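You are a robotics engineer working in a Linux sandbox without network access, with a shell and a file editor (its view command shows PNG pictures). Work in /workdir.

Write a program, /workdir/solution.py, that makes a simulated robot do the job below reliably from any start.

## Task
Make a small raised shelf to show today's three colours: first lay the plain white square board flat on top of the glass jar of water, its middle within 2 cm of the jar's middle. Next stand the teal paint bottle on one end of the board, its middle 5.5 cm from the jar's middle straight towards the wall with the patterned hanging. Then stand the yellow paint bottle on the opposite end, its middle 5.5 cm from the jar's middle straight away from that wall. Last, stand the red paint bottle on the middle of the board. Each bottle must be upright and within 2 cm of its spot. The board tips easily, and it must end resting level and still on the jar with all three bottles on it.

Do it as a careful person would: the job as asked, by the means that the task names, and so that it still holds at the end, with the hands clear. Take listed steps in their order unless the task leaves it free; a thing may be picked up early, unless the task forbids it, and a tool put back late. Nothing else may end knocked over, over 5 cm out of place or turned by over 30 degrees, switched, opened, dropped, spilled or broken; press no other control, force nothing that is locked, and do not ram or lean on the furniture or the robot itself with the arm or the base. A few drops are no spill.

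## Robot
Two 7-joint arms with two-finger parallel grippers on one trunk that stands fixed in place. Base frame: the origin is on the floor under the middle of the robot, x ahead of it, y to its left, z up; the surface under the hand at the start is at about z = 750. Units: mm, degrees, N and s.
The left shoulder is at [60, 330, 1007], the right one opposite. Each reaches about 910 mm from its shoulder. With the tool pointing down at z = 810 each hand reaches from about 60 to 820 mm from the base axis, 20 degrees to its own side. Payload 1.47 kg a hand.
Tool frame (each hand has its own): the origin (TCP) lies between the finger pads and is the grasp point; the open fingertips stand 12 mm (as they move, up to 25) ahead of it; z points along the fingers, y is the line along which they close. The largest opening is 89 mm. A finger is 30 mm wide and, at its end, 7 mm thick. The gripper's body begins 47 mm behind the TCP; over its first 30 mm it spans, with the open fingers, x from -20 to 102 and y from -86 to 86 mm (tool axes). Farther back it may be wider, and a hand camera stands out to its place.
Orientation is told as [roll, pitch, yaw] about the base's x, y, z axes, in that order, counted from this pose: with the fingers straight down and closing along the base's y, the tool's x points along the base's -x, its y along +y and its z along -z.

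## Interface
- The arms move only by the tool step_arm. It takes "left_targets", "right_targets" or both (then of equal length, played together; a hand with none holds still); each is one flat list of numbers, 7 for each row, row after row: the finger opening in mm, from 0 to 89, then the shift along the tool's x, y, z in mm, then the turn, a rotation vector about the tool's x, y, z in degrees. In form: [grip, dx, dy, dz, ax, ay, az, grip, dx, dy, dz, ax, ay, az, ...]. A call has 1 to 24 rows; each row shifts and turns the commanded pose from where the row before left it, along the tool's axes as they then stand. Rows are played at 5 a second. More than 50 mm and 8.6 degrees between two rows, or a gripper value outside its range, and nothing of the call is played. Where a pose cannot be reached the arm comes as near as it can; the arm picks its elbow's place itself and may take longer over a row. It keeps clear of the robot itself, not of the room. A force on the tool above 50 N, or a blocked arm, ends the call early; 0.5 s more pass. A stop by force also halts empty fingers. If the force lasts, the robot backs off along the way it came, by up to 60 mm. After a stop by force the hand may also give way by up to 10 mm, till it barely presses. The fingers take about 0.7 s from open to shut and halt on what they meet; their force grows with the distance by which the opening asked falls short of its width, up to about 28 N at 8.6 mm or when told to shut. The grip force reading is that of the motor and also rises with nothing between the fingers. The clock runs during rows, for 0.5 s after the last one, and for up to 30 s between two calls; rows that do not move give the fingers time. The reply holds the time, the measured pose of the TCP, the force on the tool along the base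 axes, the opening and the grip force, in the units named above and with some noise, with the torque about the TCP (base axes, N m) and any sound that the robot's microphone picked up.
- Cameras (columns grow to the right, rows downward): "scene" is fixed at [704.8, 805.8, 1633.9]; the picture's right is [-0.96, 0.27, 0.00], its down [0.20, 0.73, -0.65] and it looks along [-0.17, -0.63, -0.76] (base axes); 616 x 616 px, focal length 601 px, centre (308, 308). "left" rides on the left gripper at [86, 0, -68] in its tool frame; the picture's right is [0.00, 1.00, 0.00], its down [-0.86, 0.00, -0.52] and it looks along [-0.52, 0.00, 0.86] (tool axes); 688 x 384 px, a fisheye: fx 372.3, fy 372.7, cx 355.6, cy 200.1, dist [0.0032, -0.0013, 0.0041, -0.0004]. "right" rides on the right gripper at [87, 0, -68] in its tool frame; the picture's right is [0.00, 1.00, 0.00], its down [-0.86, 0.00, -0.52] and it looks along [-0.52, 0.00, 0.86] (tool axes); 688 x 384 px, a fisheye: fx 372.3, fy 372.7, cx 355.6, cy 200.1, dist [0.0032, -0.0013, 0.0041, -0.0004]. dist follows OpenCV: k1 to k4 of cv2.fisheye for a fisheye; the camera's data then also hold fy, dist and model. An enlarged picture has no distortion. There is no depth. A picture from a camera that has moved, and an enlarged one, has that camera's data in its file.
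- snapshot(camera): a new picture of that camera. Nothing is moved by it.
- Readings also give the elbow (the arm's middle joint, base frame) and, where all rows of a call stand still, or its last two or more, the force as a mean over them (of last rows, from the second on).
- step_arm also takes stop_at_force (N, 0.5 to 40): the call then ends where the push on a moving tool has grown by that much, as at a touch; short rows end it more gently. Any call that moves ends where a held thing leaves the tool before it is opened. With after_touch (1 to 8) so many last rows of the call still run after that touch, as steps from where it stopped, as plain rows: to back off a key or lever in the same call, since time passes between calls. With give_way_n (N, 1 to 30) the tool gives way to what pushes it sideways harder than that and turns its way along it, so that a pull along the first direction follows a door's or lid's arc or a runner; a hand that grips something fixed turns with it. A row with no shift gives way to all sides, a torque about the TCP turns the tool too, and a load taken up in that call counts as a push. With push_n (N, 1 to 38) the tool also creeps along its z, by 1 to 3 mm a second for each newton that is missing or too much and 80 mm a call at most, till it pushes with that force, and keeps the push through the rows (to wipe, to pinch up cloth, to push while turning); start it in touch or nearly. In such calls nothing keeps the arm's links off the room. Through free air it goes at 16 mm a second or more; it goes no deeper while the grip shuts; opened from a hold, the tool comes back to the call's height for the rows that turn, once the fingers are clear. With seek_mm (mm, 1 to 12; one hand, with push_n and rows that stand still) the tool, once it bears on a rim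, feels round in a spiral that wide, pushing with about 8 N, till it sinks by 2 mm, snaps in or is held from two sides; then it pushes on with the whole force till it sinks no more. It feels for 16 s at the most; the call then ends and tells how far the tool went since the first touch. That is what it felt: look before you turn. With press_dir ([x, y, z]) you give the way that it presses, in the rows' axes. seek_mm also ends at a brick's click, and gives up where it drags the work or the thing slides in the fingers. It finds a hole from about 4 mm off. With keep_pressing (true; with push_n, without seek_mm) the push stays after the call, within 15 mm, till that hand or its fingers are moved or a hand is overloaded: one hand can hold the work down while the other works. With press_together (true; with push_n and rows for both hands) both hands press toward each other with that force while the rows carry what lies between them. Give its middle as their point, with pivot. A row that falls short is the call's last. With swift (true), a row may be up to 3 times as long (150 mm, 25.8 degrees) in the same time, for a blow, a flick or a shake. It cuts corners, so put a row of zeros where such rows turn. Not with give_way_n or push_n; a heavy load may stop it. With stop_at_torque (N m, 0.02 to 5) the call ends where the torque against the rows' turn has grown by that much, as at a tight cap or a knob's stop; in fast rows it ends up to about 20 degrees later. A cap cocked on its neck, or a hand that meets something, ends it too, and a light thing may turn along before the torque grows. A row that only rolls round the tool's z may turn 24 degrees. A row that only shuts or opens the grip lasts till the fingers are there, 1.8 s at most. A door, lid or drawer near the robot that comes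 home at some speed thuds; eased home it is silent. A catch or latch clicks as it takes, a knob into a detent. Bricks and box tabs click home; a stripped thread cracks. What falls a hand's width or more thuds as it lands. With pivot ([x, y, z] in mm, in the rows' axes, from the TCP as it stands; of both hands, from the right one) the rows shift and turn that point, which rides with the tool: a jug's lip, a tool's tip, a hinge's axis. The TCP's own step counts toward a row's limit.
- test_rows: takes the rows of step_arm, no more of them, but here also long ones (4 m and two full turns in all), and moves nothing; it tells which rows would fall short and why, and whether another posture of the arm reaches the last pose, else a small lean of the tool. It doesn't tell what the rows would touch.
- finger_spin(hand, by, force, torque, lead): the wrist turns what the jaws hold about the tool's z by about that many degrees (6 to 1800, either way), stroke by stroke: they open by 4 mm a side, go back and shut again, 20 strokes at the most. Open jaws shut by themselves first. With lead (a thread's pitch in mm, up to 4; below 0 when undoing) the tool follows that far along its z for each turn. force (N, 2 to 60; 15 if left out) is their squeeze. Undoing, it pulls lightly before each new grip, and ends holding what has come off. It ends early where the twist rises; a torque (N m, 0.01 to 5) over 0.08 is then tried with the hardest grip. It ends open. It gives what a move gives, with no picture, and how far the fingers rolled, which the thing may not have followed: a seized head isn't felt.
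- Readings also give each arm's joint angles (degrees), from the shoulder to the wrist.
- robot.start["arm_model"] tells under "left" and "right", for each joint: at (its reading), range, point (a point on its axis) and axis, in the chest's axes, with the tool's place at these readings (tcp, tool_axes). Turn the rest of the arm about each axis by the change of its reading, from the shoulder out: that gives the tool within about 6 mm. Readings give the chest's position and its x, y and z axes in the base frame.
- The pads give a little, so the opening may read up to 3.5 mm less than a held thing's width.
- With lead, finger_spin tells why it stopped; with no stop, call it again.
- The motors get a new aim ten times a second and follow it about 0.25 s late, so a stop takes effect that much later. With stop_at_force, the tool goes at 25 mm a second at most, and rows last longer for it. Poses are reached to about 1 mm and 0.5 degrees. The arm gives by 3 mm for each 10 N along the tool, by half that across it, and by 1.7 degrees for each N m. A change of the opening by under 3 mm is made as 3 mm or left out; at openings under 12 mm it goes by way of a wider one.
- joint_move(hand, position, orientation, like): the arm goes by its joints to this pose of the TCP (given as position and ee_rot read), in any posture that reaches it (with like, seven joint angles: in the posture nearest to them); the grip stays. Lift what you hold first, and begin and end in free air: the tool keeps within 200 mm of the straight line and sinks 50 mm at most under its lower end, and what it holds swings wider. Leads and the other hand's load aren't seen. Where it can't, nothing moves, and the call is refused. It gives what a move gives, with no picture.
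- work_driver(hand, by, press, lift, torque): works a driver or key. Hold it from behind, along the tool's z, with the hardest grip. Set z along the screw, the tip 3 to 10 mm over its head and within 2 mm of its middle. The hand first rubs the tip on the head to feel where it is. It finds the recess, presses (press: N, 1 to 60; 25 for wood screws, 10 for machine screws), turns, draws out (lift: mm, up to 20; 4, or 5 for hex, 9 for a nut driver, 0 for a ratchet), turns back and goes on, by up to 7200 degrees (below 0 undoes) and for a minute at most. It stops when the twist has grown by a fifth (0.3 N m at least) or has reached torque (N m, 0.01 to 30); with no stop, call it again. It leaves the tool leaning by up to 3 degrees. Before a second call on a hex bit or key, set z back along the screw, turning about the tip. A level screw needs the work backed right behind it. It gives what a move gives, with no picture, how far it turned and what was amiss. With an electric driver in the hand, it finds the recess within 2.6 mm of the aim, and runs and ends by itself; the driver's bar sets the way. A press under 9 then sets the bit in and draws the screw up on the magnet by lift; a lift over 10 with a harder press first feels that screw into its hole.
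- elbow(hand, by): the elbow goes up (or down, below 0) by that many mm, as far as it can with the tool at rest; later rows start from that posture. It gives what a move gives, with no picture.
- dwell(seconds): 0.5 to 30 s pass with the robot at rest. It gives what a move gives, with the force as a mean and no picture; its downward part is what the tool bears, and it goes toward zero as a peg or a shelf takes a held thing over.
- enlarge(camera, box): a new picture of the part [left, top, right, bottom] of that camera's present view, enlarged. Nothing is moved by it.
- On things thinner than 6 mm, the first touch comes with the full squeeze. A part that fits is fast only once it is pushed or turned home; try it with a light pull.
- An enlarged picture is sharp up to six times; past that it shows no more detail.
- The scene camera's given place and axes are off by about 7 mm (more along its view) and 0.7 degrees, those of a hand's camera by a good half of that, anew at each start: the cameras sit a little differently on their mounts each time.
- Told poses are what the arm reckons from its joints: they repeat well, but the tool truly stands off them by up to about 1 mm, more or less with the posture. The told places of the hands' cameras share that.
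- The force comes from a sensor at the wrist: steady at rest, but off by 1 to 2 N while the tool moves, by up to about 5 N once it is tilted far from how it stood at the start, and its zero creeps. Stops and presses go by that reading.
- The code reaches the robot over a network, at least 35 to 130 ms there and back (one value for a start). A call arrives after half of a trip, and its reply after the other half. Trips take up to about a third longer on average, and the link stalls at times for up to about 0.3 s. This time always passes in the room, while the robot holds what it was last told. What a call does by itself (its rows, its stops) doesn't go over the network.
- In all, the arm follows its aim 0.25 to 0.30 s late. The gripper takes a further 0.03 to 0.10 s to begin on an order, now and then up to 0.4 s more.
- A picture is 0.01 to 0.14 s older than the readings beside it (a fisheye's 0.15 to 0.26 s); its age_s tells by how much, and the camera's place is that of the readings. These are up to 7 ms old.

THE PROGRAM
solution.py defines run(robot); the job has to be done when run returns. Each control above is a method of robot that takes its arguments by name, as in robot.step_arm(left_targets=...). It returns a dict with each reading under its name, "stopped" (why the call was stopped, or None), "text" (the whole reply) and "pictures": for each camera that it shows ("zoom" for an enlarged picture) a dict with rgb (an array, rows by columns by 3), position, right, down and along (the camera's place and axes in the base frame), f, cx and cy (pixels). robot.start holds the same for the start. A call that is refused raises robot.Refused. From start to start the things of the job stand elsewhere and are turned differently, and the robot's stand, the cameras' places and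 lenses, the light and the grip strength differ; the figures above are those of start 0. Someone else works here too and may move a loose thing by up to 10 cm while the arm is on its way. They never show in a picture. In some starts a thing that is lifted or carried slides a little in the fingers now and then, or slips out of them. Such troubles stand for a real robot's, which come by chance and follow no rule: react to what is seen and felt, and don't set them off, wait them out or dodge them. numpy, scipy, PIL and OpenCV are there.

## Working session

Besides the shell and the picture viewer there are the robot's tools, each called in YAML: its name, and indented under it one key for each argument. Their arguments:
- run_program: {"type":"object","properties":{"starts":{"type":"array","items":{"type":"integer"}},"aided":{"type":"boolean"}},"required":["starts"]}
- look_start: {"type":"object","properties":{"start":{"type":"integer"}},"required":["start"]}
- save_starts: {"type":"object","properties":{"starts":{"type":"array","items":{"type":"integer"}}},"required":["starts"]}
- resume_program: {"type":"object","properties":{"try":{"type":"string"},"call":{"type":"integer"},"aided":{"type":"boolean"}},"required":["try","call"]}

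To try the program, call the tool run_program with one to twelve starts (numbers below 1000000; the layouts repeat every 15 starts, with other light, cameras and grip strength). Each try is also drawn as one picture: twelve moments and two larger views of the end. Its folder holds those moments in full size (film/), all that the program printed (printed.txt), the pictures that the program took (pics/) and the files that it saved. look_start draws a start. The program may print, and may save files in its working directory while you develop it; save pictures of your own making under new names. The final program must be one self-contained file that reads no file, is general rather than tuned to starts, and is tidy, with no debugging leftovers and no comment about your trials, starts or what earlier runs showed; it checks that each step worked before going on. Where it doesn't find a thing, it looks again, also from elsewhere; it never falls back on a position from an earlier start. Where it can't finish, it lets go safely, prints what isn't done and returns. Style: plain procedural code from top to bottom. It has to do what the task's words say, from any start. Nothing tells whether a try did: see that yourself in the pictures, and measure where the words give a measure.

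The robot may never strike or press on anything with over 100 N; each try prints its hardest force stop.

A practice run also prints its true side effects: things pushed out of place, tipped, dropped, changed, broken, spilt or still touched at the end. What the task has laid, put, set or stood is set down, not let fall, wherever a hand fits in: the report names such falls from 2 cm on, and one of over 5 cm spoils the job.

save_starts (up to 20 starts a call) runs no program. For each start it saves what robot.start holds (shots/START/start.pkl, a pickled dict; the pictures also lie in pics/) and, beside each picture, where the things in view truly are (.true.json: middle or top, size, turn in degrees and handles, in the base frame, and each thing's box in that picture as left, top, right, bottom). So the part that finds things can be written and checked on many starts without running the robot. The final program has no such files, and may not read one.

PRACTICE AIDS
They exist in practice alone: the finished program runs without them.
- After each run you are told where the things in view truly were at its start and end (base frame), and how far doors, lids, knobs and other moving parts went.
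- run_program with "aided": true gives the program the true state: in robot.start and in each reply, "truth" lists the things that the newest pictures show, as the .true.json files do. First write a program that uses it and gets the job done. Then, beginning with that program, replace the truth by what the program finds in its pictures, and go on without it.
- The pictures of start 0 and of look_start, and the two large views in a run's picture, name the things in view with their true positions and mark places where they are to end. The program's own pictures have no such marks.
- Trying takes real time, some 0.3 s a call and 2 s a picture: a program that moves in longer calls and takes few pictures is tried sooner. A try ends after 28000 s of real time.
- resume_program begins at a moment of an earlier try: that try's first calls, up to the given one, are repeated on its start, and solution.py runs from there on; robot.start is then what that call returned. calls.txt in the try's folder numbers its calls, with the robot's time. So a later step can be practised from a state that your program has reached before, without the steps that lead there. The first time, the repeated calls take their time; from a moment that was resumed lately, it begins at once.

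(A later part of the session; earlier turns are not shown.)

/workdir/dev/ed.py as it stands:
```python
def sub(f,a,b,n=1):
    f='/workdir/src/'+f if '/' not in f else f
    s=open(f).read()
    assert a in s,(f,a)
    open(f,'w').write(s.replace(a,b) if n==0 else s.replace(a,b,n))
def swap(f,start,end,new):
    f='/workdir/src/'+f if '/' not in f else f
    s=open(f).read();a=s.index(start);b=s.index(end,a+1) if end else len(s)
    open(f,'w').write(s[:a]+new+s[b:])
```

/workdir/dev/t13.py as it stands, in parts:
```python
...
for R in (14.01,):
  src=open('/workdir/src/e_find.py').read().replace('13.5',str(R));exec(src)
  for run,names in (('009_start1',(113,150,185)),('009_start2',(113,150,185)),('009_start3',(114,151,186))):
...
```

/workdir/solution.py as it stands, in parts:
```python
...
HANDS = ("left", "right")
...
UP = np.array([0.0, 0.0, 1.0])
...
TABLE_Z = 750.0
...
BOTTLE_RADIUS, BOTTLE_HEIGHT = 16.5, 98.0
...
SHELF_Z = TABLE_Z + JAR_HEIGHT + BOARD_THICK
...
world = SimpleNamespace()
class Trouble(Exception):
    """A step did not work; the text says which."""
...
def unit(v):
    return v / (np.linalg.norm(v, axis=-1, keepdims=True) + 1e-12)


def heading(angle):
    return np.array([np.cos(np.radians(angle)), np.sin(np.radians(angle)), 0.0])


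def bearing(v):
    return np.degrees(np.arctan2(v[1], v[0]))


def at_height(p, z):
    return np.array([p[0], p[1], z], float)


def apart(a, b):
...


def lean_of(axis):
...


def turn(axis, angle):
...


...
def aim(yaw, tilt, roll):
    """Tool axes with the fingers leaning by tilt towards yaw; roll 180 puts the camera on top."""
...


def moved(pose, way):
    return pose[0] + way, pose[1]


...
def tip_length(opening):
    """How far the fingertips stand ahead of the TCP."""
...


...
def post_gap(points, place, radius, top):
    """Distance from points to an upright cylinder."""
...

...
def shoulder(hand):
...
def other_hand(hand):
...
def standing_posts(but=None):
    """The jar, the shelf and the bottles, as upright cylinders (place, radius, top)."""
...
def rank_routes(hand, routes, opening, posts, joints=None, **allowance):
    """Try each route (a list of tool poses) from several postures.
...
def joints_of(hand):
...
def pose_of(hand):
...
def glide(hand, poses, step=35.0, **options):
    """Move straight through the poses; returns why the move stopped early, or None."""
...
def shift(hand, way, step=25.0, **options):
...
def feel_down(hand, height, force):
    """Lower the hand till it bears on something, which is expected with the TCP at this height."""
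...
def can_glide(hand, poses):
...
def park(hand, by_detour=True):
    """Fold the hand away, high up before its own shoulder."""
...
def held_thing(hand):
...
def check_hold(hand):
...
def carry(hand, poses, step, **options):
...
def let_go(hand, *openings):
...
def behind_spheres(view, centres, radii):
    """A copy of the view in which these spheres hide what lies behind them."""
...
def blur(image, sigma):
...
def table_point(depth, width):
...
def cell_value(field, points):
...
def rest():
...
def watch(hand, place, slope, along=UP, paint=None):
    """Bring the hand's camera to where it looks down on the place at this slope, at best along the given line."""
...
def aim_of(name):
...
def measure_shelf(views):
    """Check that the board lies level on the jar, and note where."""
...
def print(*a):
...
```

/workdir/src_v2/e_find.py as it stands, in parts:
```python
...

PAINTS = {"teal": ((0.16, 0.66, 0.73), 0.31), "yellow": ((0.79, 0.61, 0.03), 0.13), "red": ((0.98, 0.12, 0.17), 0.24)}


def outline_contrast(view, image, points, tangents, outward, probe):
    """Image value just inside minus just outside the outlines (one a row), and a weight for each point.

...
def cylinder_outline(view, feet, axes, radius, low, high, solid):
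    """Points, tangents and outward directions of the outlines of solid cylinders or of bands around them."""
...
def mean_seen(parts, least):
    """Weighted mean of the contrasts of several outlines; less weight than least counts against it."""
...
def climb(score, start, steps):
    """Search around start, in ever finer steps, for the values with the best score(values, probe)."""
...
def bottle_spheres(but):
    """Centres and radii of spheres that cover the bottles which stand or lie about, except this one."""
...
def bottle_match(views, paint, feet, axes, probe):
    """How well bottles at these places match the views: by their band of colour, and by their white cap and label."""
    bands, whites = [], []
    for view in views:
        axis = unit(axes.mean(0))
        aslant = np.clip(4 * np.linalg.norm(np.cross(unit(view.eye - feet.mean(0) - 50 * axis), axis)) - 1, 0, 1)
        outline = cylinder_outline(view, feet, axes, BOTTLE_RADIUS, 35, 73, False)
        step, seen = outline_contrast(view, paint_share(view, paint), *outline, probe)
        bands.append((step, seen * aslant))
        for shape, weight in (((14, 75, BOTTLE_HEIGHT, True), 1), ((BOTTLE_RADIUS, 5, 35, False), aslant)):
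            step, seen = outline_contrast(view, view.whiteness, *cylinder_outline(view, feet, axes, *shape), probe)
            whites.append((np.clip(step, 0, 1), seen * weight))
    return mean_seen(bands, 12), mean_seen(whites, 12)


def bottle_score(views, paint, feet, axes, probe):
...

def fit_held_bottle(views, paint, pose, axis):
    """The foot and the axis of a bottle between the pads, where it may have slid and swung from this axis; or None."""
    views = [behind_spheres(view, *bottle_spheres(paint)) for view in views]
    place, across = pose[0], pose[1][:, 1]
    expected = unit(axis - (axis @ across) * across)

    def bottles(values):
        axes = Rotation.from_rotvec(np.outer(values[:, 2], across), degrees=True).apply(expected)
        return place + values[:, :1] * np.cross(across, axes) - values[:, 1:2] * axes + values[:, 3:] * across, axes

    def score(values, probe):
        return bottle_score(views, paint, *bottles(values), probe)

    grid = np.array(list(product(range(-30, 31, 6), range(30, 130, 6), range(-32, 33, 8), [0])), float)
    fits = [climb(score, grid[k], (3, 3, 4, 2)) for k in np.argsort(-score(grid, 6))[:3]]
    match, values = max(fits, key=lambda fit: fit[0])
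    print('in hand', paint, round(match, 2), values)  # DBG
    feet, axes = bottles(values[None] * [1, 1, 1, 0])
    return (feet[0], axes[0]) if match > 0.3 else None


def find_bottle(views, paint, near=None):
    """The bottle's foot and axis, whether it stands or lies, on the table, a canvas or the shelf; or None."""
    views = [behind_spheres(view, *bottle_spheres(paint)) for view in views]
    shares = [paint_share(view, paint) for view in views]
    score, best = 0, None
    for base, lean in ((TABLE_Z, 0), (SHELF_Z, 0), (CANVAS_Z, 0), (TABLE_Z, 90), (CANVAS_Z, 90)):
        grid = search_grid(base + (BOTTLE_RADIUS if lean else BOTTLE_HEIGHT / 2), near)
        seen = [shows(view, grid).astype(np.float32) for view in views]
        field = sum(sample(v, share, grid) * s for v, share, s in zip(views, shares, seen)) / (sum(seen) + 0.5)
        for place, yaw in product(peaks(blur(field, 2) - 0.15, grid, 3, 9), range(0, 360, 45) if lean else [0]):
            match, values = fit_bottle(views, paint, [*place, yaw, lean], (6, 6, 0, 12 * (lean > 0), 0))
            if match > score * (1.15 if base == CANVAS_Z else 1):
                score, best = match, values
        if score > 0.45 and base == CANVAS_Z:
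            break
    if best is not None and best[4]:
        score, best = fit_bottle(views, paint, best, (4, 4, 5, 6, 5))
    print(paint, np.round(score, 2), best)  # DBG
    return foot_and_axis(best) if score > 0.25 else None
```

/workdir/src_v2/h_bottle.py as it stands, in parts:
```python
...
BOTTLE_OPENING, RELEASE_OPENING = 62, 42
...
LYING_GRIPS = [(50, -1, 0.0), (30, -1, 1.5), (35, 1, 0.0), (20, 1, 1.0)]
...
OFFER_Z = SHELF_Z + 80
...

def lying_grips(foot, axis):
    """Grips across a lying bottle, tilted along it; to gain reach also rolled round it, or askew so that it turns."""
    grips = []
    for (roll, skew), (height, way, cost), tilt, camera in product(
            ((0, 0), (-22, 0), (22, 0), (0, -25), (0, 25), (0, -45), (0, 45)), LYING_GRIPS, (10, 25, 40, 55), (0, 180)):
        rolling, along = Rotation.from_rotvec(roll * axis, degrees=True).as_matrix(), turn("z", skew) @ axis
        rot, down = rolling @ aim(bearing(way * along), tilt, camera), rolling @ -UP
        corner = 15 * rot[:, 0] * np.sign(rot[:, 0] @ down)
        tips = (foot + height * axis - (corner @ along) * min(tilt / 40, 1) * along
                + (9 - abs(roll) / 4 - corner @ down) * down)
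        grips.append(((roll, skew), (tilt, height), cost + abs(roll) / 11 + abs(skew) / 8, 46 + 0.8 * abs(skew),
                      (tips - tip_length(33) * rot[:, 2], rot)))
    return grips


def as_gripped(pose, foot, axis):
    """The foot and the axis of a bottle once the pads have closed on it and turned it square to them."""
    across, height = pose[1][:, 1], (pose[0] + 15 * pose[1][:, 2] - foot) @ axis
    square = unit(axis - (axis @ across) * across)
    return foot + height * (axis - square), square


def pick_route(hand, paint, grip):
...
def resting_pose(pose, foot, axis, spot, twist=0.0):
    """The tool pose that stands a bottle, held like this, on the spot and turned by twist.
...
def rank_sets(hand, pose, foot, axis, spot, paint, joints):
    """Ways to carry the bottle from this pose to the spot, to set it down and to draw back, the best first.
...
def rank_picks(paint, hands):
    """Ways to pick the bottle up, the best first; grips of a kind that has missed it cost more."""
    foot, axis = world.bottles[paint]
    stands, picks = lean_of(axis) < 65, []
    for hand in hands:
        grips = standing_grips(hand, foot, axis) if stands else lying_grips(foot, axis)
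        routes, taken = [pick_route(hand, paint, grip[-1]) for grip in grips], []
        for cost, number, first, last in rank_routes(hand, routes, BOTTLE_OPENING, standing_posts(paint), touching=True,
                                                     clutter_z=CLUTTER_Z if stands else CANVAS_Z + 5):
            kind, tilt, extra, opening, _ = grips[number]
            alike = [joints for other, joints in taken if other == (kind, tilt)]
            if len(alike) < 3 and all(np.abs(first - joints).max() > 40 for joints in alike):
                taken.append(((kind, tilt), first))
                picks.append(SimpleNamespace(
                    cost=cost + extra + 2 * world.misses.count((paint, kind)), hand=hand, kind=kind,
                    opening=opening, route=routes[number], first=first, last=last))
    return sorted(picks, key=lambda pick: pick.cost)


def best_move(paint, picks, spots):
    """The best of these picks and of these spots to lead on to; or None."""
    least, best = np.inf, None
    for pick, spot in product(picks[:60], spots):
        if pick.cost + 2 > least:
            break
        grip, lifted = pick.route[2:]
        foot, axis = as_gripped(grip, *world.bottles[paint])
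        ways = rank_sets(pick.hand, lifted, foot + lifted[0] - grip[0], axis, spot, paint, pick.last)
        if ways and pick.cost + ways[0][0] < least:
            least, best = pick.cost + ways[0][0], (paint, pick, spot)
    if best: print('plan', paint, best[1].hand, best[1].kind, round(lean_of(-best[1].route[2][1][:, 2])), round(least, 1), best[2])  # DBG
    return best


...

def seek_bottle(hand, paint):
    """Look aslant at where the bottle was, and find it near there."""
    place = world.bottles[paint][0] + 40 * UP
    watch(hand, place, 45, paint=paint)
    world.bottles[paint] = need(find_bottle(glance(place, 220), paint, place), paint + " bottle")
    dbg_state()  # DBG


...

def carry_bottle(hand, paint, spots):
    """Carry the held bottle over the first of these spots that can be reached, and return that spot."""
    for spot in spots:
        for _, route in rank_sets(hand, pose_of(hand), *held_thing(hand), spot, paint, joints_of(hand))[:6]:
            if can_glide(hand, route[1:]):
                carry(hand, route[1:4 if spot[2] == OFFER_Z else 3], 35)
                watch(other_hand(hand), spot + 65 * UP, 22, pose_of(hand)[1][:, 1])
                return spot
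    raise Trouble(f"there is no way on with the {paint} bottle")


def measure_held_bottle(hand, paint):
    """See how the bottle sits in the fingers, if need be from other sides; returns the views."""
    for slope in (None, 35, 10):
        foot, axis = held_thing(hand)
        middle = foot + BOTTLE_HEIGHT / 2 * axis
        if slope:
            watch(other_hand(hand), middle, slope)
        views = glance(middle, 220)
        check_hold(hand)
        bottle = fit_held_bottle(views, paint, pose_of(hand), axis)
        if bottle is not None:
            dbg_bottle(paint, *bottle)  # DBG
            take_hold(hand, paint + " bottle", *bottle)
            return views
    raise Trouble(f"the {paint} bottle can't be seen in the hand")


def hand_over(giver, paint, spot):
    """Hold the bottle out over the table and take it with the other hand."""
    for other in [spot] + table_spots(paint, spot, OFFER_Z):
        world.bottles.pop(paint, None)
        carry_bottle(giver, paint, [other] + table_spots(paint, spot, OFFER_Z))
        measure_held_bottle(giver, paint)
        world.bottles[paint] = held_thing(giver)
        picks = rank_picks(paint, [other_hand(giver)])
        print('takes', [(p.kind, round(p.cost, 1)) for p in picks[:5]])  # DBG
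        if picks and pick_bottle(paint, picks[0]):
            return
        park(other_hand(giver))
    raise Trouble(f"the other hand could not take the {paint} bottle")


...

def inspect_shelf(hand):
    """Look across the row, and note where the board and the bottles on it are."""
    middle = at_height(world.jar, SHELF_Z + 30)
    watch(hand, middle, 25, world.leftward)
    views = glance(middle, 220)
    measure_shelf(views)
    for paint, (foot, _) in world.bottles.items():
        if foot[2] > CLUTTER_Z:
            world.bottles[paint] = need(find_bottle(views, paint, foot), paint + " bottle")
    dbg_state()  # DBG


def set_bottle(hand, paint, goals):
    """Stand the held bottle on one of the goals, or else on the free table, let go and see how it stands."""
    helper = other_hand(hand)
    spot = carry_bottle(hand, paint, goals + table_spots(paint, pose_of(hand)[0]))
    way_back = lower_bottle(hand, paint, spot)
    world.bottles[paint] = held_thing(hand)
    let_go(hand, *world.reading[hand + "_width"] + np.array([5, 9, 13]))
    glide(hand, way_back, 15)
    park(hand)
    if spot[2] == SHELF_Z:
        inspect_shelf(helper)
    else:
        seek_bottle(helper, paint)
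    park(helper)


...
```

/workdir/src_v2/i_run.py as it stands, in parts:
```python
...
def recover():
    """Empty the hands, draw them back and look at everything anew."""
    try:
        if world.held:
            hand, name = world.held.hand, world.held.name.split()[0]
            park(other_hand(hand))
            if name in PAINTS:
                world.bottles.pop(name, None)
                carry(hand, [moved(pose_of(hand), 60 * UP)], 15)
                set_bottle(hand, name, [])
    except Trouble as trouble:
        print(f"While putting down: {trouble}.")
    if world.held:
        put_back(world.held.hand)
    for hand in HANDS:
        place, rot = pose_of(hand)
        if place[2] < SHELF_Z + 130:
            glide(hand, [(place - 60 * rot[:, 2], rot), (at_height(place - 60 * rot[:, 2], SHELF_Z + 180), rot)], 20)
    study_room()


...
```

```bash
cd /workdir && python3 - <<'EOF'
exec(open('/workdir/dev/ed.py').read())
swap('e_find.py','def fit_held_bottle(','def find_bottle(','''def fit_held_bottle(views, paint, pose, foot, axis):
    """The foot and the axis of a bottle between the pads, which may have slid or swung from these; or None.

    The fingers hide much of its colour, so edges of any kind count too, and a big change needs clear evidence.
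    """
    views = [behind_spheres(view, *bottle_spheres(paint)) for view in views]
    lights = [np.log(blur(view.rgb, 0.8) + 10) for view in views]
    across, pads = pose[1][:, 1], pose[0] + 15 * pose[1][:, 2]

    def bottles(values):
        swing = Rotation.from_rotvec(np.outer(values[:, 2], across), degrees=True)
        axes = swing.apply(axis)
        slide = values[:, :1] * np.cross(across, axes) + values[:, 1:2] * axes + values[:, 3:] * across
        return pads + swing.apply(foot - pads) + slide, axes

    def score(values, probe):
        placed, edges = bottles(values), []
        for (view, light), shape in product(zip(views, lights), (BODY, CAP)):
            step, seen = outline_contrast(view, light, *cylinder_outline(view, *placed, *shape), probe)
            edges.append((np.tanh(np.linalg.norm(step, axis=-1) / 0.4), seen))
        change = np.log1p(((values / [6, 8, 6, 4]) ** 2).sum(1))
        return bottle_score(views, paint, *placed, probe) + mean_seen(edges, 24) - 0.06 * change

    grid = np.array(list(product(range(-12, 13, 6), range(-36, 19, 6), range(-32, 33, 8), [0])), float)
    fits = [climb(score, start, (3, 3, 4, 2)) for start in (np.zeros(4), *grid[np.argsort(-score(grid, 6))[:2]])]
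    match, values = max(fits, key=lambda fit: fit[0])
    print('in hand', paint, round(match, 2), values)  # DBG
    feet, axes = bottles(values[None] * [1, 1, 1, 0])
    return (feet[0], axes[0]) if match > 0.6 else None


''')
sub('e_find.py','''"red": ((0.98, 0.12, 0.17), 0.24)}
''','''"red": ((0.98, 0.12, 0.17), 0.24)}
# Parts of a bottle: radius, lower end, upper end, and whether it is a solid rather than a band.
BODY, CAP = (BOTTLE_RADIUS, 0, 73, True), (14, 75, BOTTLE_HEIGHT, True)
LABEL, COLOUR_BAND = (BOTTLE_RADIUS, 5, 35, False), (BOTTLE_RADIUS, 35, 73, False)
''')
sub('e_find.py','''        outline = cylinder_outline(view, feet, axes, BOTTLE_RADIUS, 35, 73, False)
''','''        outline = cylinder_outline(view, feet, axes, *COLOUR_BAND)
''')
sub('e_find.py','(((14, 75, BOTTLE_HEIGHT, True), 1), ((BOTTLE_RADIUS, 5, 35, False), aslant))','((CAP, 1), (LABEL, aslant))')
sub('h_bottle.py','fit_held_bottle(views, paint, pose_of(hand), axis)','fit_held_bottle(views, paint, pose_of(hand), foot, axis)')
sub('h_bottle.py','''    across, height = pose[1][:, 1], (pose[0] + 15 * pose[1][:, 2] - foot) @ axis
    square = unit(axis - (axis @ across) * across)
    return foot + height * (axis - square), square
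''','''    across, height = pose[1][:, 1], (pose[0] + 15 * pose[1][:, 2] - foot) @ axis
    square = unit(axis - (axis @ across) * across)
    foot = foot + height * (axis - square)
    return foot + ((pose[0] - foot) @ across) * across, square
''')
EOF
cat > dev/drop.py <<'EOF'

# practice only: topple bottles on their first pick
_pick=pick_bottle;DONE=set();RNG=np.random.default_rng()
def pick_bottle(paint,pick):
    if paint in DONE or world.held or len(DONE)>=2 or (paint=='teal' and RNG.random()<0.3): return _pick(paint,pick)
    DONE.add(paint);h=pick.hand
    pick.route[3]=moved(pick.route[2],25*UP)
    if not _pick(paint,pick): return False
    p,r=pose_of(h);f,a=held_thing(h)
    for k in range(30):
        yaw=RNG.uniform(-180,180);S=Rotation.from_rotvec(heading(yaw+90)*28,degrees=True).as_matrix()
        pose=(p+30*UP,S@r)
        if rank_routes(h,[[(p,r),pose]],60,standing_posts(),joints_of(h),touching=True): break
    print('DROP',paint,round(yaw),k)
    glide(h,[pose]);let_go(h,60);rest();shift(h,100*UP)
    raise Trouble('forced drop')
EOF
./build.sh; cat dev/drop.py >> solution.py
```

```text
1839 solution.py
```

run_program:
  starts: [31,35,30,39]
  aided: true

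```text
start 31: the program ran to its end; ended at 600 s after 341 calls; force stops 0; side effects: none; picture: runs/012_start31/film.png
truly, at the start (base frame, mm): practice canvas board middle [798.0, 200.0, 752.0], turned -167.0 degrees; rinse jar middle [638.0, 103.0, 796.0], turned -135.0 degrees; teal paint bottle middle [819.0, -294.0, 793.0], turned 143.0 degrees; yellow paint bottle middle [798.0, -361.0, 793.0], turned -178.0 degrees; red paint bottle middle [723.0, -288.0, 793.0], turned 111.0 degrees; red paint flip lid middle [724.0, -288.0, 845.0], turned to -0.0 degrees (shut 0.0, open 150.0); red paint bottle cap middle [723.0, -288.0, 832.0], turned 111.0 degrees; rose window painting middle [627.0, -388.0, 758.0], turned -138.0 degrees; orange-tipped pen middle [690.0, -278.0, 755.0], turned 119.0 degrees; orange-tipped pen cap middle [719.0, -326.0, 755.0], turned 119.0 degrees; yellow paint flip lid middle [797.0, -361.0, 845.0], turned to -0.0 degrees (shut 0.0, open 150.0); yellow paint bottle cap middle [798.0, -361.0, 832.0], turned -178.0 degrees; teal paint flip lid middle [819.0, -294.0, 845.0], turned to -0.0 degrees (shut 0.0, open 150.0); rubber stamp middle [474.0, -658.0, 913.0], turned -125.0 degrees; teal paint bottle cap middle [819.0, -294.0, 832.0], turned 143.0 degrees
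truly, at the end (base frame, mm): practice canvas board middle [635.0, 106.0, 844.0], turned -170.0 degrees; rinse jar middle [639.0, 103.0, 796.0], turned -135.0 degrees; teal paint bottle middle [671.0, 69.0, 889.0], turned -93.0 degrees; yellow paint bottle middle [597.0, 138.0, 889.0], turned 85.0 degrees; red paint bottle middle [636.0, 104.0, 889.0], turned 50.0 degrees; rubber stamp middle [474.0, -658.0, 913.0], turned -125.0 degrees; mount-board title card middle [371.0, -725.0, 881.0], turned -139.0 degrees; yellow paint flip lid middle [598.0, 138.0, 942.0], turned to -0.0 degrees (shut 0.0, open 150.0); yellow paint bottle cap middle [597.0, 138.0, 929.0], turned 85.0 degrees; ink pad lid middle [463.0, -788.0, 894.0], turned to -0.0 degrees (shut 0.0, open 175.0); rose window painting middle [627.0, -388.0, 758.0], turned -138.0 degrees; ink pad middle [463.0, -788.0, 886.0], turned -135.0 degrees
truly, parts that move: red paint flip lid turns from 0 (shut) to 150 (open) degrees: -0 at the start, -0 to -0 on the way, 0 at the end; yellow paint flip lid turns from 0 (shut) to 150 (open) degrees: -0 at the start, -0 to 0.6 on the way, -0 at the end; teal paint flip lid turns from 0 (shut) to 150 (open) degrees: -0 at the start, -0 to -0 on the way, -0 at the end; ink pad lid turns from 0 (shut) to 175 (open) degrees: -0 at the start, -0 to -0 on the way, -0 at the end; tool drawer slides from 0 (shut) to 300 (open) mm: 0 at the start, 0 to 0 on the way, 0 at the end; wheel head turns from 0 (shut) to 360 (open) degrees: -0 at the start, -0 to -0 on the way, -0 at the end
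DROP teal -177 0
Trying again: forced drop.
DROP yellow 68 0
Trying again: forced drop.
The shelf stands.

start 35: the program ran to its end; ended at 861 s after 451 calls; force stops 0; side effects: pen red was pushed out of place; dotter pink was pushed out of place; picture: runs/012_start35/film.png
truly, at the start (base frame, mm): practice canvas board middle [428.0, 342.0, 752.0], turned 38.0 degrees; rinse jar middle [600.0, 83.0, 796.0], turned -90.0 degrees; teal paint bottle middle [837.0, -329.0, 793.0], turned -172.0 degrees; yellow paint bottle middle [869.0, -392.0, 793.0], turned -133.0 degrees; red paint bottle middle [765.0, -393.0, 793.0], turned 156.0 degrees; wheel head middle [635.0, 320.0, 789.0], turned to -0.0 degrees (shut 0.0, open 360.0); banding wheel middle [635.0, 320.0, 765.0], turned -90.0 degrees; butterfly painting middle [687.0, -253.0, 758.0], turned -90.0 degrees; half-done ring painting middle [430.0, 510.0, 752.0], turned -90.0 degrees; long dotting tool middle [739.0, -111.0, 764.0], turned -83.0 degrees
truly, at the end (base frame, mm): practice canvas board middle [594.0, 84.0, 844.0], turned 18.0 degrees; rinse jar middle [600.0, 83.0, 796.0], turned -90.0 degrees; teal paint bottle middle [648.0, 83.0, 889.0], turned -13.0 degrees; yellow paint bottle middle [545.0, 84.0, 889.0], turned -161.0 degrees; red paint bottle middle [596.0, 83.0, 889.0], turned -146.0 degrees; half-done ring painting middle [430.0, 510.0, 752.0], turned -90.0 degrees; yellow paint flip lid middle [545.0, 84.0, 942.0], turned to -0.0 degrees (shut 0.0, open 150.0); yellow paint bottle cap middle [545.0, 84.0, 929.0], turned -161.0 degrees; wheel head middle [635.0, 320.0, 789.0], turned to -0.0 degrees (shut 0.0, open 360.0); red paint flip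 lid middle [596.0, 83.0, 942.0], turned to -0.0 degrees (shut 0.0, open 150.0); red paint bottle cap middle [596.0, 83.0, 929.0], turned -146.0 degrees; banding wheel middle [635.0, 320.0, 765.0], turned -90.0 degrees
truly, parts that move: wheel head turns from 0 (shut) to 360 (open) degrees: -0 at the start, -0 to -0 on the way, -0 at the end; gesso pump slides from 0 (shut) to 13 (open) mm: -0 at the start, -0 to -0 on the way, -0 at the end; red paint flip lid turns from 0 (shut) to 150 (open) degrees: -0 at the start, -0 to -0 on the way, -0 at the end; teal paint flip lid turns from 0 (shut) to 150 (open) degrees: -0 at the start, -0 to 0.2 on the way, -0 at the end; yellow paint flip lid turns from 0 (shut) to 150 (open) degrees: -0 at the start, -0 to -0 on the way, -0 at the end; tool drawer slides from 0 (shut) to 300 (open) mm: 0 at the start, 0 to 0 on the way, 0 at the end
DROP teal 159 0
Trying again: forced drop.
Trying again: there is no room to set the teal bottle down as it is held.
While putting down: there is no way on with the teal bottle.
DROP yellow -115 0
Trying again: forced drop.
The shelf stands.

start 30: the program ran to its end; ended at 793 s after 427 calls; force stops 0; side effects: none; picture: runs/012_start30/film.png
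truly, at the start (base frame, mm): practice canvas board middle [873.0, 203.0, 752.0], turned -141.0 degrees; rinse jar middle [802.0, 31.0, 796.0], turned -135.0 degrees; teal paint bottle middle [784.0, -330.0, 793.0], turned 143.0 degrees; yellow paint bottle middle [762.0, -397.0, 793.0], turned -178.0 degrees; red paint bottle middle [688.0, -324.0, 793.0], turned 111.0 degrees; red paint flip lid middle [688.0, -323.0, 845.0], turned to -0.0 degrees (shut 0.0, open 150.0); red paint bottle cap middle [688.0, -324.0, 832.0], turned 111.0 degrees; rose window painting middle [591.0, -424.0, 758.0], turned -138.0 degrees; orange-tipped pen middle [655.0, -314.0, 755.0], turned 119.0 degrees
truly, at the end (base frame, mm): practice canvas board middle [796.0, 33.0, 844.0], turned -166.0 degrees; rinse jar middle [802.0, 31.0, 796.0], turned -135.0 degrees; teal paint bottle middle [838.0, -4.0, 889.0], turned 61.0 degrees; yellow paint bottle middle [765.0, 71.0, 889.0], turned -162.0 degrees; red paint bottle middle [801.0, 37.0, 889.0], turned 99.0 degrees; rubber stamp middle [439.0, -693.0, 913.0], turned -125.0 degrees; mount-board title card middle [336.0, -760.0, 881.0], turned -139.0 degrees; rose window painting middle [591.0, -424.0, 758.0], turned -138.0 degrees
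truly, parts that move: red paint flip lid turns from 0 (shut) to 150 (open) degrees: -0 at the start, -0 to 0.1 on the way, -0 at the end; teal paint flip lid turns from 0 (shut) to 150 (open) degrees: -0 at the start, -0 to -0 on the way, -0 at the end; yellow paint flip lid turns from 0 (shut) to 150 (open) degrees: -0 at the start, -0 to -0 on the way, -0 at the end; tool drawer slides from 0 (shut) to 300 (open) mm: 0 at the start, 0 to 0 on the way, 0 at the end; wheel head turns from 0 (shut) to 360 (open) degrees: -0 at the start, -0 to -0 on the way, -0 at the end
DROP teal 49 0
Trying again: forced drop.
Trying again: there is no room to set the teal bottle down as it is held.
While putting down: there is no way on with the teal bottle.
DROP yellow -174 0
Trying again: forced drop.
The shelf stands.

start 39: the program ran to its end; ended at 892 s after 490 calls; force stops 0; side effects: none; picture: runs/012_start39/film.png
truly, at the start (base frame, mm): practice canvas board middle [449.0, 244.0, 752.0], turned 147.0 degrees; rinse jar middle [312.0, -159.0, 796.0], turned -90.0 degrees; teal paint bottle middle [837.0, -329.0, 793.0], turned -172.0 degrees; yellow paint bottle middle [869.0, -392.0, 793.0], turned -133.0 degrees; red paint bottle middle [765.0, -393.0, 793.0], turned 156.0 degrees; long dotting tool middle [739.0, -111.0, 764.0], turned -83.0 degrees; wheel head middle [635.0, 320.0, 789.0], turned to -0.0 degrees (shut 0.0, open 360.0); banding wheel middle [635.0, 320.0, 765.0], turned -90.0 degrees; butterfly painting middle [687.0, -253.0, 758.0], turned -90.0 degrees
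truly, at the end (base frame, mm): practice canvas board middle [305.0, -160.0, 844.0], turned -159.0 degrees; rinse jar middle [312.0, -159.0, 796.0], turned -90.0 degrees; teal paint bottle middle [358.0, -161.0, 889.0], turned 97.0 degrees; yellow paint bottle middle [255.0, -158.0, 889.0], turned -75.0 degrees; red paint bottle middle [310.0, -159.0, 889.0], turned 76.0 degrees; teal paint flip lid middle [358.0, -161.0, 942.0], turned to -0.0 degrees (shut 0.0, open 150.0); red paint flip lid middle [310.0, -159.0, 942.0], turned to -0.0 degrees (shut 0.0, open 150.0); teal paint bottle cap middle [358.0, -161.0, 929.0], turned 97.0 degrees; red paint bottle cap middle [310.0, -159.0, 929.0], turned 76.0 degrees; yellow paint flip lid middle [255.0, -158.0, 942.0], turned to -0.0 degrees (shut 0.0, open 150.0); yellow paint bottle cap middle [255.0, -158.0, 929.0], turned -75.0 degrees; half-done ring painting middle [430.0, 510.0, 752.0], turned -90.0 degrees; wheel head middle [635.0, 320.0, 789.0], turned to -0.0 degrees (shut 0.0, open 360.0)
truly, parts that move: wheel head turns from 0 (shut) to 360 (open) degrees: -0 at the start, -0 to -0 on the way, -0 at the end; gesso pump slides from 0 (shut) to 13 (open) mm: -0 at the start, -0 to -0 on the way, -0 at the end; red paint flip lid turns from 0 (shut) to 150 (open) degrees: -0 at the start, -0 to -0 on the way, -0 at the end; teal paint flip lid turns from 0 (shut) to 150 (open) degrees: -0 at the start, -0 to -0 on the way, -0 at the end; yellow paint flip lid turns from 0 (shut) to 150 (open) degrees: -0 at the start, -0 to -0 on the way, -0 at the end
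DROP yellow -128 0
Trying again: forced drop.
DROP red 82 0
Trying again: forced drop.
Trying again: the red bottle slipped out of the fingers.
Trying again: there is no room to set the red bottle down as it is held.
The shelf stands.
```

```bash
cd /workdir && f(){ grep -v '^enter\|jar?\|^   err board\|^shelf\|^jar' runs/$1/log.txt | sed -n '/DROP/,$p' | cut -c1-130; }; f 012_start35 | head -64; echo ------; f 012_start30 | head -36
```

```text
DROP teal 159 0
Trying again: forced drop.
   truth teal [837.0, -329.0, 793.0] -> [812.0, -341.0, 774.0] tilt 78 call 113
teal 0.71 [ 803.6 -341.5  776.   185.1   78.2]
yellow 0.48 [ 867.3 -393.7  799.     0.     0. ]
red 0.72 [ 765.1 -392.5  799.     0.     0. ]
== teal 274.1
plan teal right (0, -45) 55 14.9 [646.8  82.9 846. ]
confirm teal 1.63 [0.2 0.4 0. ]
confirm teal 1.55 [0.6 0.  0. ]
miss 0.0
   truth teal [812.0, -341.0, 774.0] -> [886.0, -325.0, 767.0] tilt 90 call 174
  views 7 call 175 t 328.1 real 323 ['scene', 'right']
teal 0.93 [ 879.6 -328.1  766.5  209.4   89. ]
== teal 328.1
plan teal right (0, -45) 40 15.0 [359.9 106.8 750. ]
confirm teal 1.67 [0. 1. 0.]
confirm teal 1.68 [0.  0.6 0. ]
grip 30.8 354.0
   truth teal [886.0, -325.0, 767.0] -> [366.0, 110.0, 969.0] tilt 7 call 192
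   truth yellow [869.0, -392.0, 793.0] -> [875.0, -396.0, 793.0] tilt 0 call 192
  views 8 call 194 t 370.2 real 364 ['scene', 'left', 'right']
in hand teal 1.25 [3.8 0.8 4.  1.4]
   err teal [-2.4 -1.6 -2.4] lean 4.0 true 7
Trying again: there is no room to set the teal bottle down as it is held.
While putting down: there is no way on with the teal bottle.
  touch [-0.4  0.  61.3] [0.5, 0.3, 0.8]
  touch [-0.4 -0.2 61.3] [0.4, 0.2, 1.3]
   truth teal [366.0, 110.0, 969.0] -> [880.0, -337.0, 765.0] tilt 92 call 208
teal 0.7 [ 872.4 -337.1  765.2  170.4   91.5]
yellow 0.51 [ 875.5 -395.3  799.     0.     0. ]
red 0.72 [ 765.1 -393.1  799.     0.     0. ]
== teal 465.9
plan teal right (0, -25) 55 9.0 [440.  -13.1 750. ]
confirm teal 1.68 [-0.2  0.4  0. ]
confirm teal 1.69 [1.  0.4 0. ]
grip 30.0 507.6
   truth teal [880.0, -337.0, 765.0] -> [440.0, -14.0, 958.0] tilt 2 call 268
  views 9 call 270 t 519.6 real 486 ['scene', 'left', 'right']
in hand teal 1.52 [ 1.2 -1.8  0.4  0.7]
   err teal [-0.6  0.8  0.1] lean 0.7 true 2
   truth teal [440.0, -14.0, 958.0] -> [441.0, -12.0, 802.0] tilt 1 call 273
  views 10 call 275 t 531.0 real 496 ['scene', 'left', 'right']
in hand teal 1.55 [-0.8  0.3 -0.4  0.9]
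   err teal [-1.3 -0.2  0.9] lean 0.3 true 1
  felt 0.6 [0.7, -0.1, 0.3]
   truth teal [441.0, -12.0, 802.0] -> [442.0, -13.0, 793.0] tilt 0 call 283
  views 11 call 285 t 546.9 real 509 ['scene', 'left', 'right']
teal 0.74 [441.7 -12.9 799.    0.    0. ]
== teal 550.5
plan teal right 54 25 2.4 [647.1  82.3 846. ]
confirm teal 0.98 [-0.8 -2.6  0. ]
confirm teal 0.79 [ 0.2 -1.   0. ]
grip 30.4 571.4
   truth teal [442.0, -13.0, 793.0] -> [648.0, 82.0, 959.0] tilt 0 call 302
  views 12 call 304 t 581.7 real 541 ['scene', 'left', 'right']
in hand teal 1.29 [1.9 0.8 0.8 1.1]
   err teal [-2.4  0.4  1.1] lean 0.7 true 0
   truth teal [648.0, 82.0, 959.0] -> [649.0, 82.0, 898.0] tilt 1 call 307
  views 13 call 309 t 589.1 real 549 ['scene', 'left', 'right']
in hand teal 1.13 [-0.6  0.9  0.   0.6]
   err teal [-1.3  0.2  1.1] lean 0.3 true 1
  felt 1.3 [1.0, -0.1, 0.6]
   truth teal [649.0, 82.0, 898.0] -> [648.0, 83.0, 889.0] tilt 0 call 317
------
DROP teal 49 0
Trying again: forced drop.
   truth teal [784.0, -330.0, 793.0] -> [709.0, -354.0, 773.0] tilt 81 call 112
teal 0.61 [ 704.9 -351.3  770.8  183.    77.8]
yellow 0.51 [ 765.7 -396.5  799.     0.     0. ]
red 0.55 [ 690.6 -321.8  799.     0.     0. ]
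== teal 260.4
plan teal right (0, -45) 10 21.3 [626.1  72.8 750. ]
confirm teal 0.93 [ 0.4 -1.6  0. ]
confirm teal 0.78 [ 0. -2.  0.]
grip 30.8 302.6
   truth teal [709.0, -354.0, 773.0] -> [627.0, 75.0, 991.0] tilt 12 call 172
   truth red [688.0, -324.0, 793.0] -> [698.0, -294.0, 793.0] tilt 0 call 172
  views 7 call 174 t 313.0 real 327 ['scene', 'left', 'right']
in hand teal 1.45 [-0.3 11.2 -9.2 -0.4]
   err teal [ 1.2 -0.8  0.3] lean 9.4 true 12
Trying again: there is no room to set the teal bottle down as it is held.
While putting down: there is no way on with the teal bottle.
  touch [ 0.5  0.2 42.2] [0.6, -1.2, 0.0]
  touch [ 0.5  0.3 42.2] [1.1, -0.6, 0.3]
   truth teal [627.0, 75.0, 991.0] -> [622.0, 69.0, 793.0] tilt 0 call 185
teal 0.47 [623.8  66.5 799.    0.    0. ]
yellow 0.47 [ 764.6 -395.6  799.     0.     0. ]
red 0.74 [ 699.5 -295.   799.     0.     0. ]
== teal 402.1
plan teal left 54 55 3.5 [837.   -3.8 846. ]
confirm teal 1.42 [-0.4 -0.4  0. ]
confirm teal 1.32 [-0.4 -0.4  0. ]
grip 30.0 438.5
   truth teal [622.0, 69.0, 793.0] -> [836.0, -2.0, 961.0] tilt 0 call 245
  views 8 call 247 t 449.0 real 447 ['scene', 'left', 'right']
in hand teal 0.92 [ 1.9  0.8 -0.6 -0.2]
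   err teal [-0.4 -0.2  0.9] lean 0.5 true 0
   truth teal [836.0, -2.0, 961.0] -> [837.0, -3.0, 898.0] tilt 1 call 250
  views 9 call 252 t 456.8 real 458 ['scene', 'left', 'right']
in hand teal 1.1 [ 0.9  0.4 -0.8  0.1]
```

```bash
cd /workdir && f(){ grep -v '^enter\|jar?\|^   err board\|^shelf\|^jar' runs/$1/log.txt | sed -n '/DROP red/,$p' | cut -c1-130; }; f 012_start39 | head -70; grep -h '^plan\|^takes\|^grip\|^miss' runs/012_start31/log.txt
```

```text
DROP red 82 0
Trying again: forced drop.
   truth red [765.0, -393.0, 793.0] -> [749.0, -370.0, 765.0] tilt 92 call 243
teal 0.52 [ 358.4 -160.1  895.     0.     0. ]
yellow 0.41 [ 253.9 -159.2  895.     0.     0. ]
red 0.81 [ 743.3 -372.   766.2  179.4   88.8]
== red 486.0
plan red right (22, 0) 45 14.6 [ 307.7 -159.7  846. ]
confirm red 1.72 [-0.6  0.   0. ]
confirm red 1.69 [-0.2  0.   0. ]
  touch [-9.9  4.4 12.4] [-1.6, -0.4, 2.0]
  touch [-7.5  4.7 11.5] [0.7, -0.1, 2.5]
miss 46.4
   truth red [749.0, -370.0, 765.0] -> [749.0, -375.0, 765.0] tilt 92 call 304
  views 13 call 305 t 538.5 real 572 ['scene', 'right']
red 0.81 [ 744.5 -376.6  766.5  180.6   91. ]
== red 538.5
plan red right (0, 25) 25 15.0 [ 307.7 -159.7  846. ]
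confirm red 1.54 [-1.  2.  0.]
confirm red 1.5 [-1.4  2.   0. ]
  touch [ 1.3 -0.4  3.9] [-0.6, 0.2, 0.3]
grip 27.2 572.4
   STOP 317 stopped in row 4 (right hand): the held thing left the tool; the commanded pose is now the measured one
carry stopped stopped in row 4 (right hand): the held thing left the tool; the commanded pose is now the measured one 0.0 [ 731.  
Trying again: the red bottle slipped out of the fingers.
   truth red [749.0, -375.0, 765.0] -> [743.0, -382.0, 765.0] tilt 92 call 323
teal 0.52 [ 358.4 -160.1  895.     0.     0. ]
yellow 0.43 [ 254.4 -158.   895.     0.     0. ]
red 0.84 [ 738.  -385.1  764.2  201.    89. ]
== red 640.7
plan red right (0, 0) 40 10.7 [ 308.3 -159.1  846. ]
confirm red 1.77 [-1.4 -1.8  0. ]
confirm red 1.81 [ 0. -1.  0.]
grip 30.8 685.2
   truth red [743.0, -382.0, 765.0] -> [309.0, -157.0, 1062.0] tilt 3 call 383
  views 14 call 385 t 697.4 real 759 ['scene', 'left', 'right']
in hand red 1.42 [ 0.1  1.6 -0.6  1.2]
   err red [ 0.3 -0.9  1.6] lean 0.4 true 3
Trying again: there is no room to set the red bottle down as it is held.
   truth red [309.0, -157.0, 1062.0] -> [358.0, 7.0, 1061.0] tilt 3 call 392
  views 15 call 394 t 713.0 real 773 ['scene', 'left', 'right']
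in hand red 1.45 [-2.2 -1.8  3.   1. ]
   err red [-0.5  0.2  0.2] lean 2.8 true 3
   truth red [358.0, 7.0, 1061.0] -> [361.0, 4.0, 803.0] tilt 1 call 398
  views 16 call 400 t 728.5 real 786 ['scene', 'left', 'right']
in hand red 1.47 [0.4 0.4 0.  0.2]
   err red [ 0.2  0.9 -0.1] lean 0.0 true 1
  felt 0.5 [-0.7, 0.1, -0.4]
   truth red [361.0, 4.0, 803.0] -> [361.0, 5.0, 793.0] tilt 0 call 408
  views 17 call 409 t 744.6 real 800 ['scene', 'left']
red 0.78 [360.2   4.7 799.    0.    0. ]
teal 0.52 [ 358.4 -160.1  895.     0.     0. ]
yellow 0.43 [ 255.1 -159.2  895.     0.     0. ]
red 0.83 [359.9   5.  799.    0.    0. ]
== red 807.4
plan red left 62 25 4.4 [ 308.  -159.4  846. ]
confirm red 0.93 [-1.  -0.6  0. ]
confirm red 0.96 [-1.2 -1.4  0. ]
grip 29.6 851.6
   truth red [361.0, 5.0, 793.0] -> [307.0, -159.0, 1043.0] tilt 0 call 473
  views 18 call 475 t 861.8 real 918 ['scene', 'left', 'right']
in hand red 1.56 [ 3.  -0.3  0.  -0.9]
   err red [-0.9 -0.  -0.5] lean 0.2 true 0
   truth red [307.0, -159.0, 1043.0] -> [309.0, -160.0, 899.0] tilt 0 call 478
  views 19 call 480 t 873.0 real 931 ['scene', 'left', 'right']
in hand red 1.45 [ 0.  -0.1  0.   0.2]
   err red [-1.3  0.3  0. ] lean 0.4 true 0
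  felt 0.2 [0.4, -0.1, -0.1]
   truth red [309.0, -160.0, 899.0] -> [310.0, -159.0, 889.0] tilt 0 call 488
  views 20 call 489 t 888.9 real 943 ['scene', 'right']
plan teal right 62 40 5.6 [671.9  67.7 846. ]
grip 29.6 185.5
plan teal right 54 40 5.0 [671.7  68.1 846. ]
grip 31.2 283.5
plan yellow right 54 40 4.2 [598.  141.6 846. ]
grip 30.0 340.4
plan yellow right (0, 0) 40 6.8 [830.5  52.6 926. ]
grip 31.6 454.5
takes [(62, (2.7)), (62, (2.8)), (62, (3.3)), (62, (3.6)), (94, (3.7))]
grip 30.4 484.5
plan red right 94 40 8.5 [634.8 104.5 846. ]
grip 27.3 556.4
```

```bash
cd /workdir && python3 - <<'EOF'
exec(open('/workdir/dev/ed.py').read())
swap('h_bottle.py','def lying_grips(','def as_gripped','''def lying_grips(foot, axis, crowded):
    """Grips across a lying bottle, tilted along it.

    To gain reach they may be rolled round it or, with no other bottle beside it, askew so that it turns.
    """
    kinds = [(0, 0), (-22, 0), (22, 0)] + [(0, skew) for skew in (-45, -25, 25, 45) if not crowded]
    grips = []
    for (roll, skew), (height, way, cost), tilt, camera in product(kinds, LYING_GRIPS, (10, 25, 40, 55), (0, 180)):
        rolling, along = Rotation.from_rotvec(roll * axis, degrees=True).as_matrix(), turn("z", skew) @ axis
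        rot, down = rolling @ aim(bearing(way * along), tilt, camera), rolling @ -UP
        corner = 15 * rot[:, 0] * np.sign(rot[:, 0] @ down)
        tips = (foot + height * axis - (corner @ along) * min(tilt / 40, 1) * along
                + (9 - abs(roll) / 4 - corner @ down) * down)
        grips.append(((roll, skew), (tilt, height), cost + abs(roll) / 3 + abs(skew) / 2.5, 46 + 0.8 * abs(skew),
                      (tips - tip_length(33) * rot[:, 2], rot)))
    return grips


def neighbours(paint):
    """The other bottles that stand or lie beside this one, the nearest first."""
    middles = {name: foot + BOTTLE_HEIGHT / 2 * axis for name, (foot, axis) in world.bottles.items()}
    near = [name for name, middle in middles.items() if middle[2] < SHELF_Z and apart(middle, middles[paint]) < 170]
    return sorted(set(near) - {paint}, key=lambda name: apart(middles[name], middles[paint]))


''')
sub('h_bottle.py','lying_grips(foot, axis)\n','lying_grips(foot, axis, neighbours(paint))\n')
sub('h_bottle.py','''grips of a kind that has missed it cost more''','''grips of a kind that has missed it cost more''')
sub('h_bottle.py','2 * world.misses.count','4 * world.misses.count')
swap('h_bottle.py','def best_move(','def seek_bottle','''def goals_for(paint, start, its_turn):
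    """Where a bottle may be taken, as (cost, spot): the shelf in its turn, the free table, or the other hand."""
    places = table_point(*np.mgrid[80:450:20, 80:600:20].reshape(2, -1))
    free = (cell_value(world.to_clutter, places) > 55) & (np.linalg.norm((places - start)[:, :2], axis=1) > 60)
    for place, radius, _ in standing_posts(paint):
        free &= post_gap(places, place, radius, 2000) > 65
    spots = []
    for place in sorted(places[free], key=lambda place: max(apart(place, shoulder(hand)) for hand in HANDS)):
        if len(spots) < 4 and all(apart(place, spot) > 100 for spot in spots):
            spots.append(place)
    return [(0, aim_of(paint))] * its_turn + [(10, at_height(spot, z)) for z in (TABLE_Z, OFFER_Z) for spot in spots]


def best_pick(paint, goals):
    """The pick that leads on best to one of the goals; or None."""
    picks, least, best = rank_picks(paint, HANDS)[:60], np.inf, None
    for (extra, spot), pick in product(goals, picks):
        if extra + pick.cost + 2 < least:
            grip, lifted = pick.route[2:]
            foot, axis = as_gripped(grip, *world.bottles[paint])
            ways = rank_sets(pick.hand, lifted, foot + lifted[0] - grip[0], axis, spot, paint, pick.last)
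            if ways and extra + pick.cost + ways[0][0] < least:
                least, best = extra + pick.cost + ways[0][0], pick
                best.spot = spot  # DBG
    if best: print('plan', paint, best.hand, best.kind, round(lean_of(-best.route[2][1][:, 2])), round(least, 1), best.spot)  # DBG
    return best


''')
swap('h_bottle.py','def carry_bottle(','def measure_held_bottle','''def carry_bottle(hand, paint, goals):
    """Carry the held bottle over the best of the goals, have the other hand watch, and return that spot."""
    ways = [(extra + cost, route, spot) for extra, spot in goals
            for cost, route in rank_sets(hand, pose_of(hand), *held_thing(hand), spot, paint, joints_of(hand))[:6]]
    for _, route, spot in sorted(ways, key=lambda way: way[0]):
        if can_glide(hand, route[1:]):
            print('carry', round(_, 1), spot)  # DBG
            carry(hand, route[1:4 if spot[2] == OFFER_Z else 3], 35)
            watch(other_hand(hand), spot + 65 * UP, 22, pose_of(hand)[1][:, 1])
            return spot
    raise Trouble(f"there is no way on with the {paint} bottle")


''')
swap('h_bottle.py','def hand_over(','def inspect_shelf','''def hand_over(giver, paint):
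    """Have the other hand try to take the bottle that this one holds out."""
    measure_held_bottle(giver, paint)
    world.bottles[paint] = held_thing(giver)
    picks = rank_picks(paint, [other_hand(giver)])
    print('takes', [(p.kind, round(p.cost, 1)) for p in picks[:5]])  # DBG
    if not picks or not pick_bottle(paint, picks[0]):
        park(other_hand(giver))
        del world.bottles[paint]


def stand_bottle(hand, paint, spot):
    """Straighten the held bottle by sight, lower it till the spot bears it, let go and draw back.

    Tells whether it did; there may be no room for the hand, as the bottle turns out to be held.
    """
    for _ in range(6):
        views = measure_held_bottle(hand, paint)
        if spot[2] == SHELF_Z:
            measure_shelf(views)
        now = pose_of(hand)
        rested = resting_pose(now, *held_thing(hand), spot)
        level = at_height(rested[0], max(now[0][2], rested[0][2] + 10)), rested[1]
        back = moved(rested, -55 * rested[1][:, 2])
        route = [now, level, rested, back, moved(back, 70 * UP)]
        if not rank_routes(hand, [route], RELEASE_OPENING - 4, standing_posts(), joints_of(hand), touching=True):
            print('no room')  # DBG
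            carry(hand, [(at_height(now[0], max(now[0][2], rested[0][2] + 60)), now[1])], 15)
            return False
        glide(hand, [level, moved(rested, 10 * UP)], 10, stop_at_force=2.5)
        check_hold(hand)
        swing = np.degrees(Rotation.from_matrix(now[1].T @ rested[1]).magnitude())
        settled = now[0][2] < rested[0][2] + 20 and apart(now[0], rested[0]) < 9 and swing < 6
        if settled and feel_down(hand, rested[0][2], 1):
            check_hold(hand)
            world.bottles[paint] = held_thing(hand)
            let_go(hand, *world.reading[hand + "_width"] + np.array([5, 9, 13]))
            glide(hand, route[3:], 15)
            return True
    raise Trouble(f"the {paint} bottle did not come to rest")


''')
swap('h_bottle.py','def set_bottle(',None,'''def deliver_bottle(paint, goals):
    """Stand the held bottle on one of the goals, if need be by way of the other hand, and see how it stands."""
    for _ in range(6):
        hand, helper = world.held.hand, other_hand(world.held.hand)
        spot = carry_bottle(hand, paint, goals)
        if spot[2] == OFFER_Z:
            hand_over(hand, paint)
        elif stand_bottle(hand, paint, spot):
            park(hand)
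            if spot[2] == SHELF_Z:
                inspect_shelf(helper)
            else:
                seek_bottle(helper, paint)
            return park(helper)
        else:
            park(helper)
        goals = [(cost + 6 * (place is spot), place) for cost, place in goals]
    raise Trouble(f"the {paint} bottle could not be set down")


def place_bottle(paint):
    """One step towards having the bottle on the shelf; if it can't be picked, a bottle beside it is moved away."""
    for name in [paint] + neighbours(paint):
        goals = goals_for(name, world.bottles[paint][0], name == paint)
        pick = best_pick(name, goals)
        if pick:
            return deliver_bottle(name, goals) if pick_bottle(name, pick) else seek_bottle(pick.hand, name)
    raise Trouble(f"no hand can move the {paint} bottle")


''')
sub('i_run.py','set_bottle(hand, name, [])','deliver_bottle(name, goals_for(name, pose_of(hand)[0], False))')
EOF
./build.sh; cat dev/drop.py >> solution.py
```

```text
1839 solution.py
```

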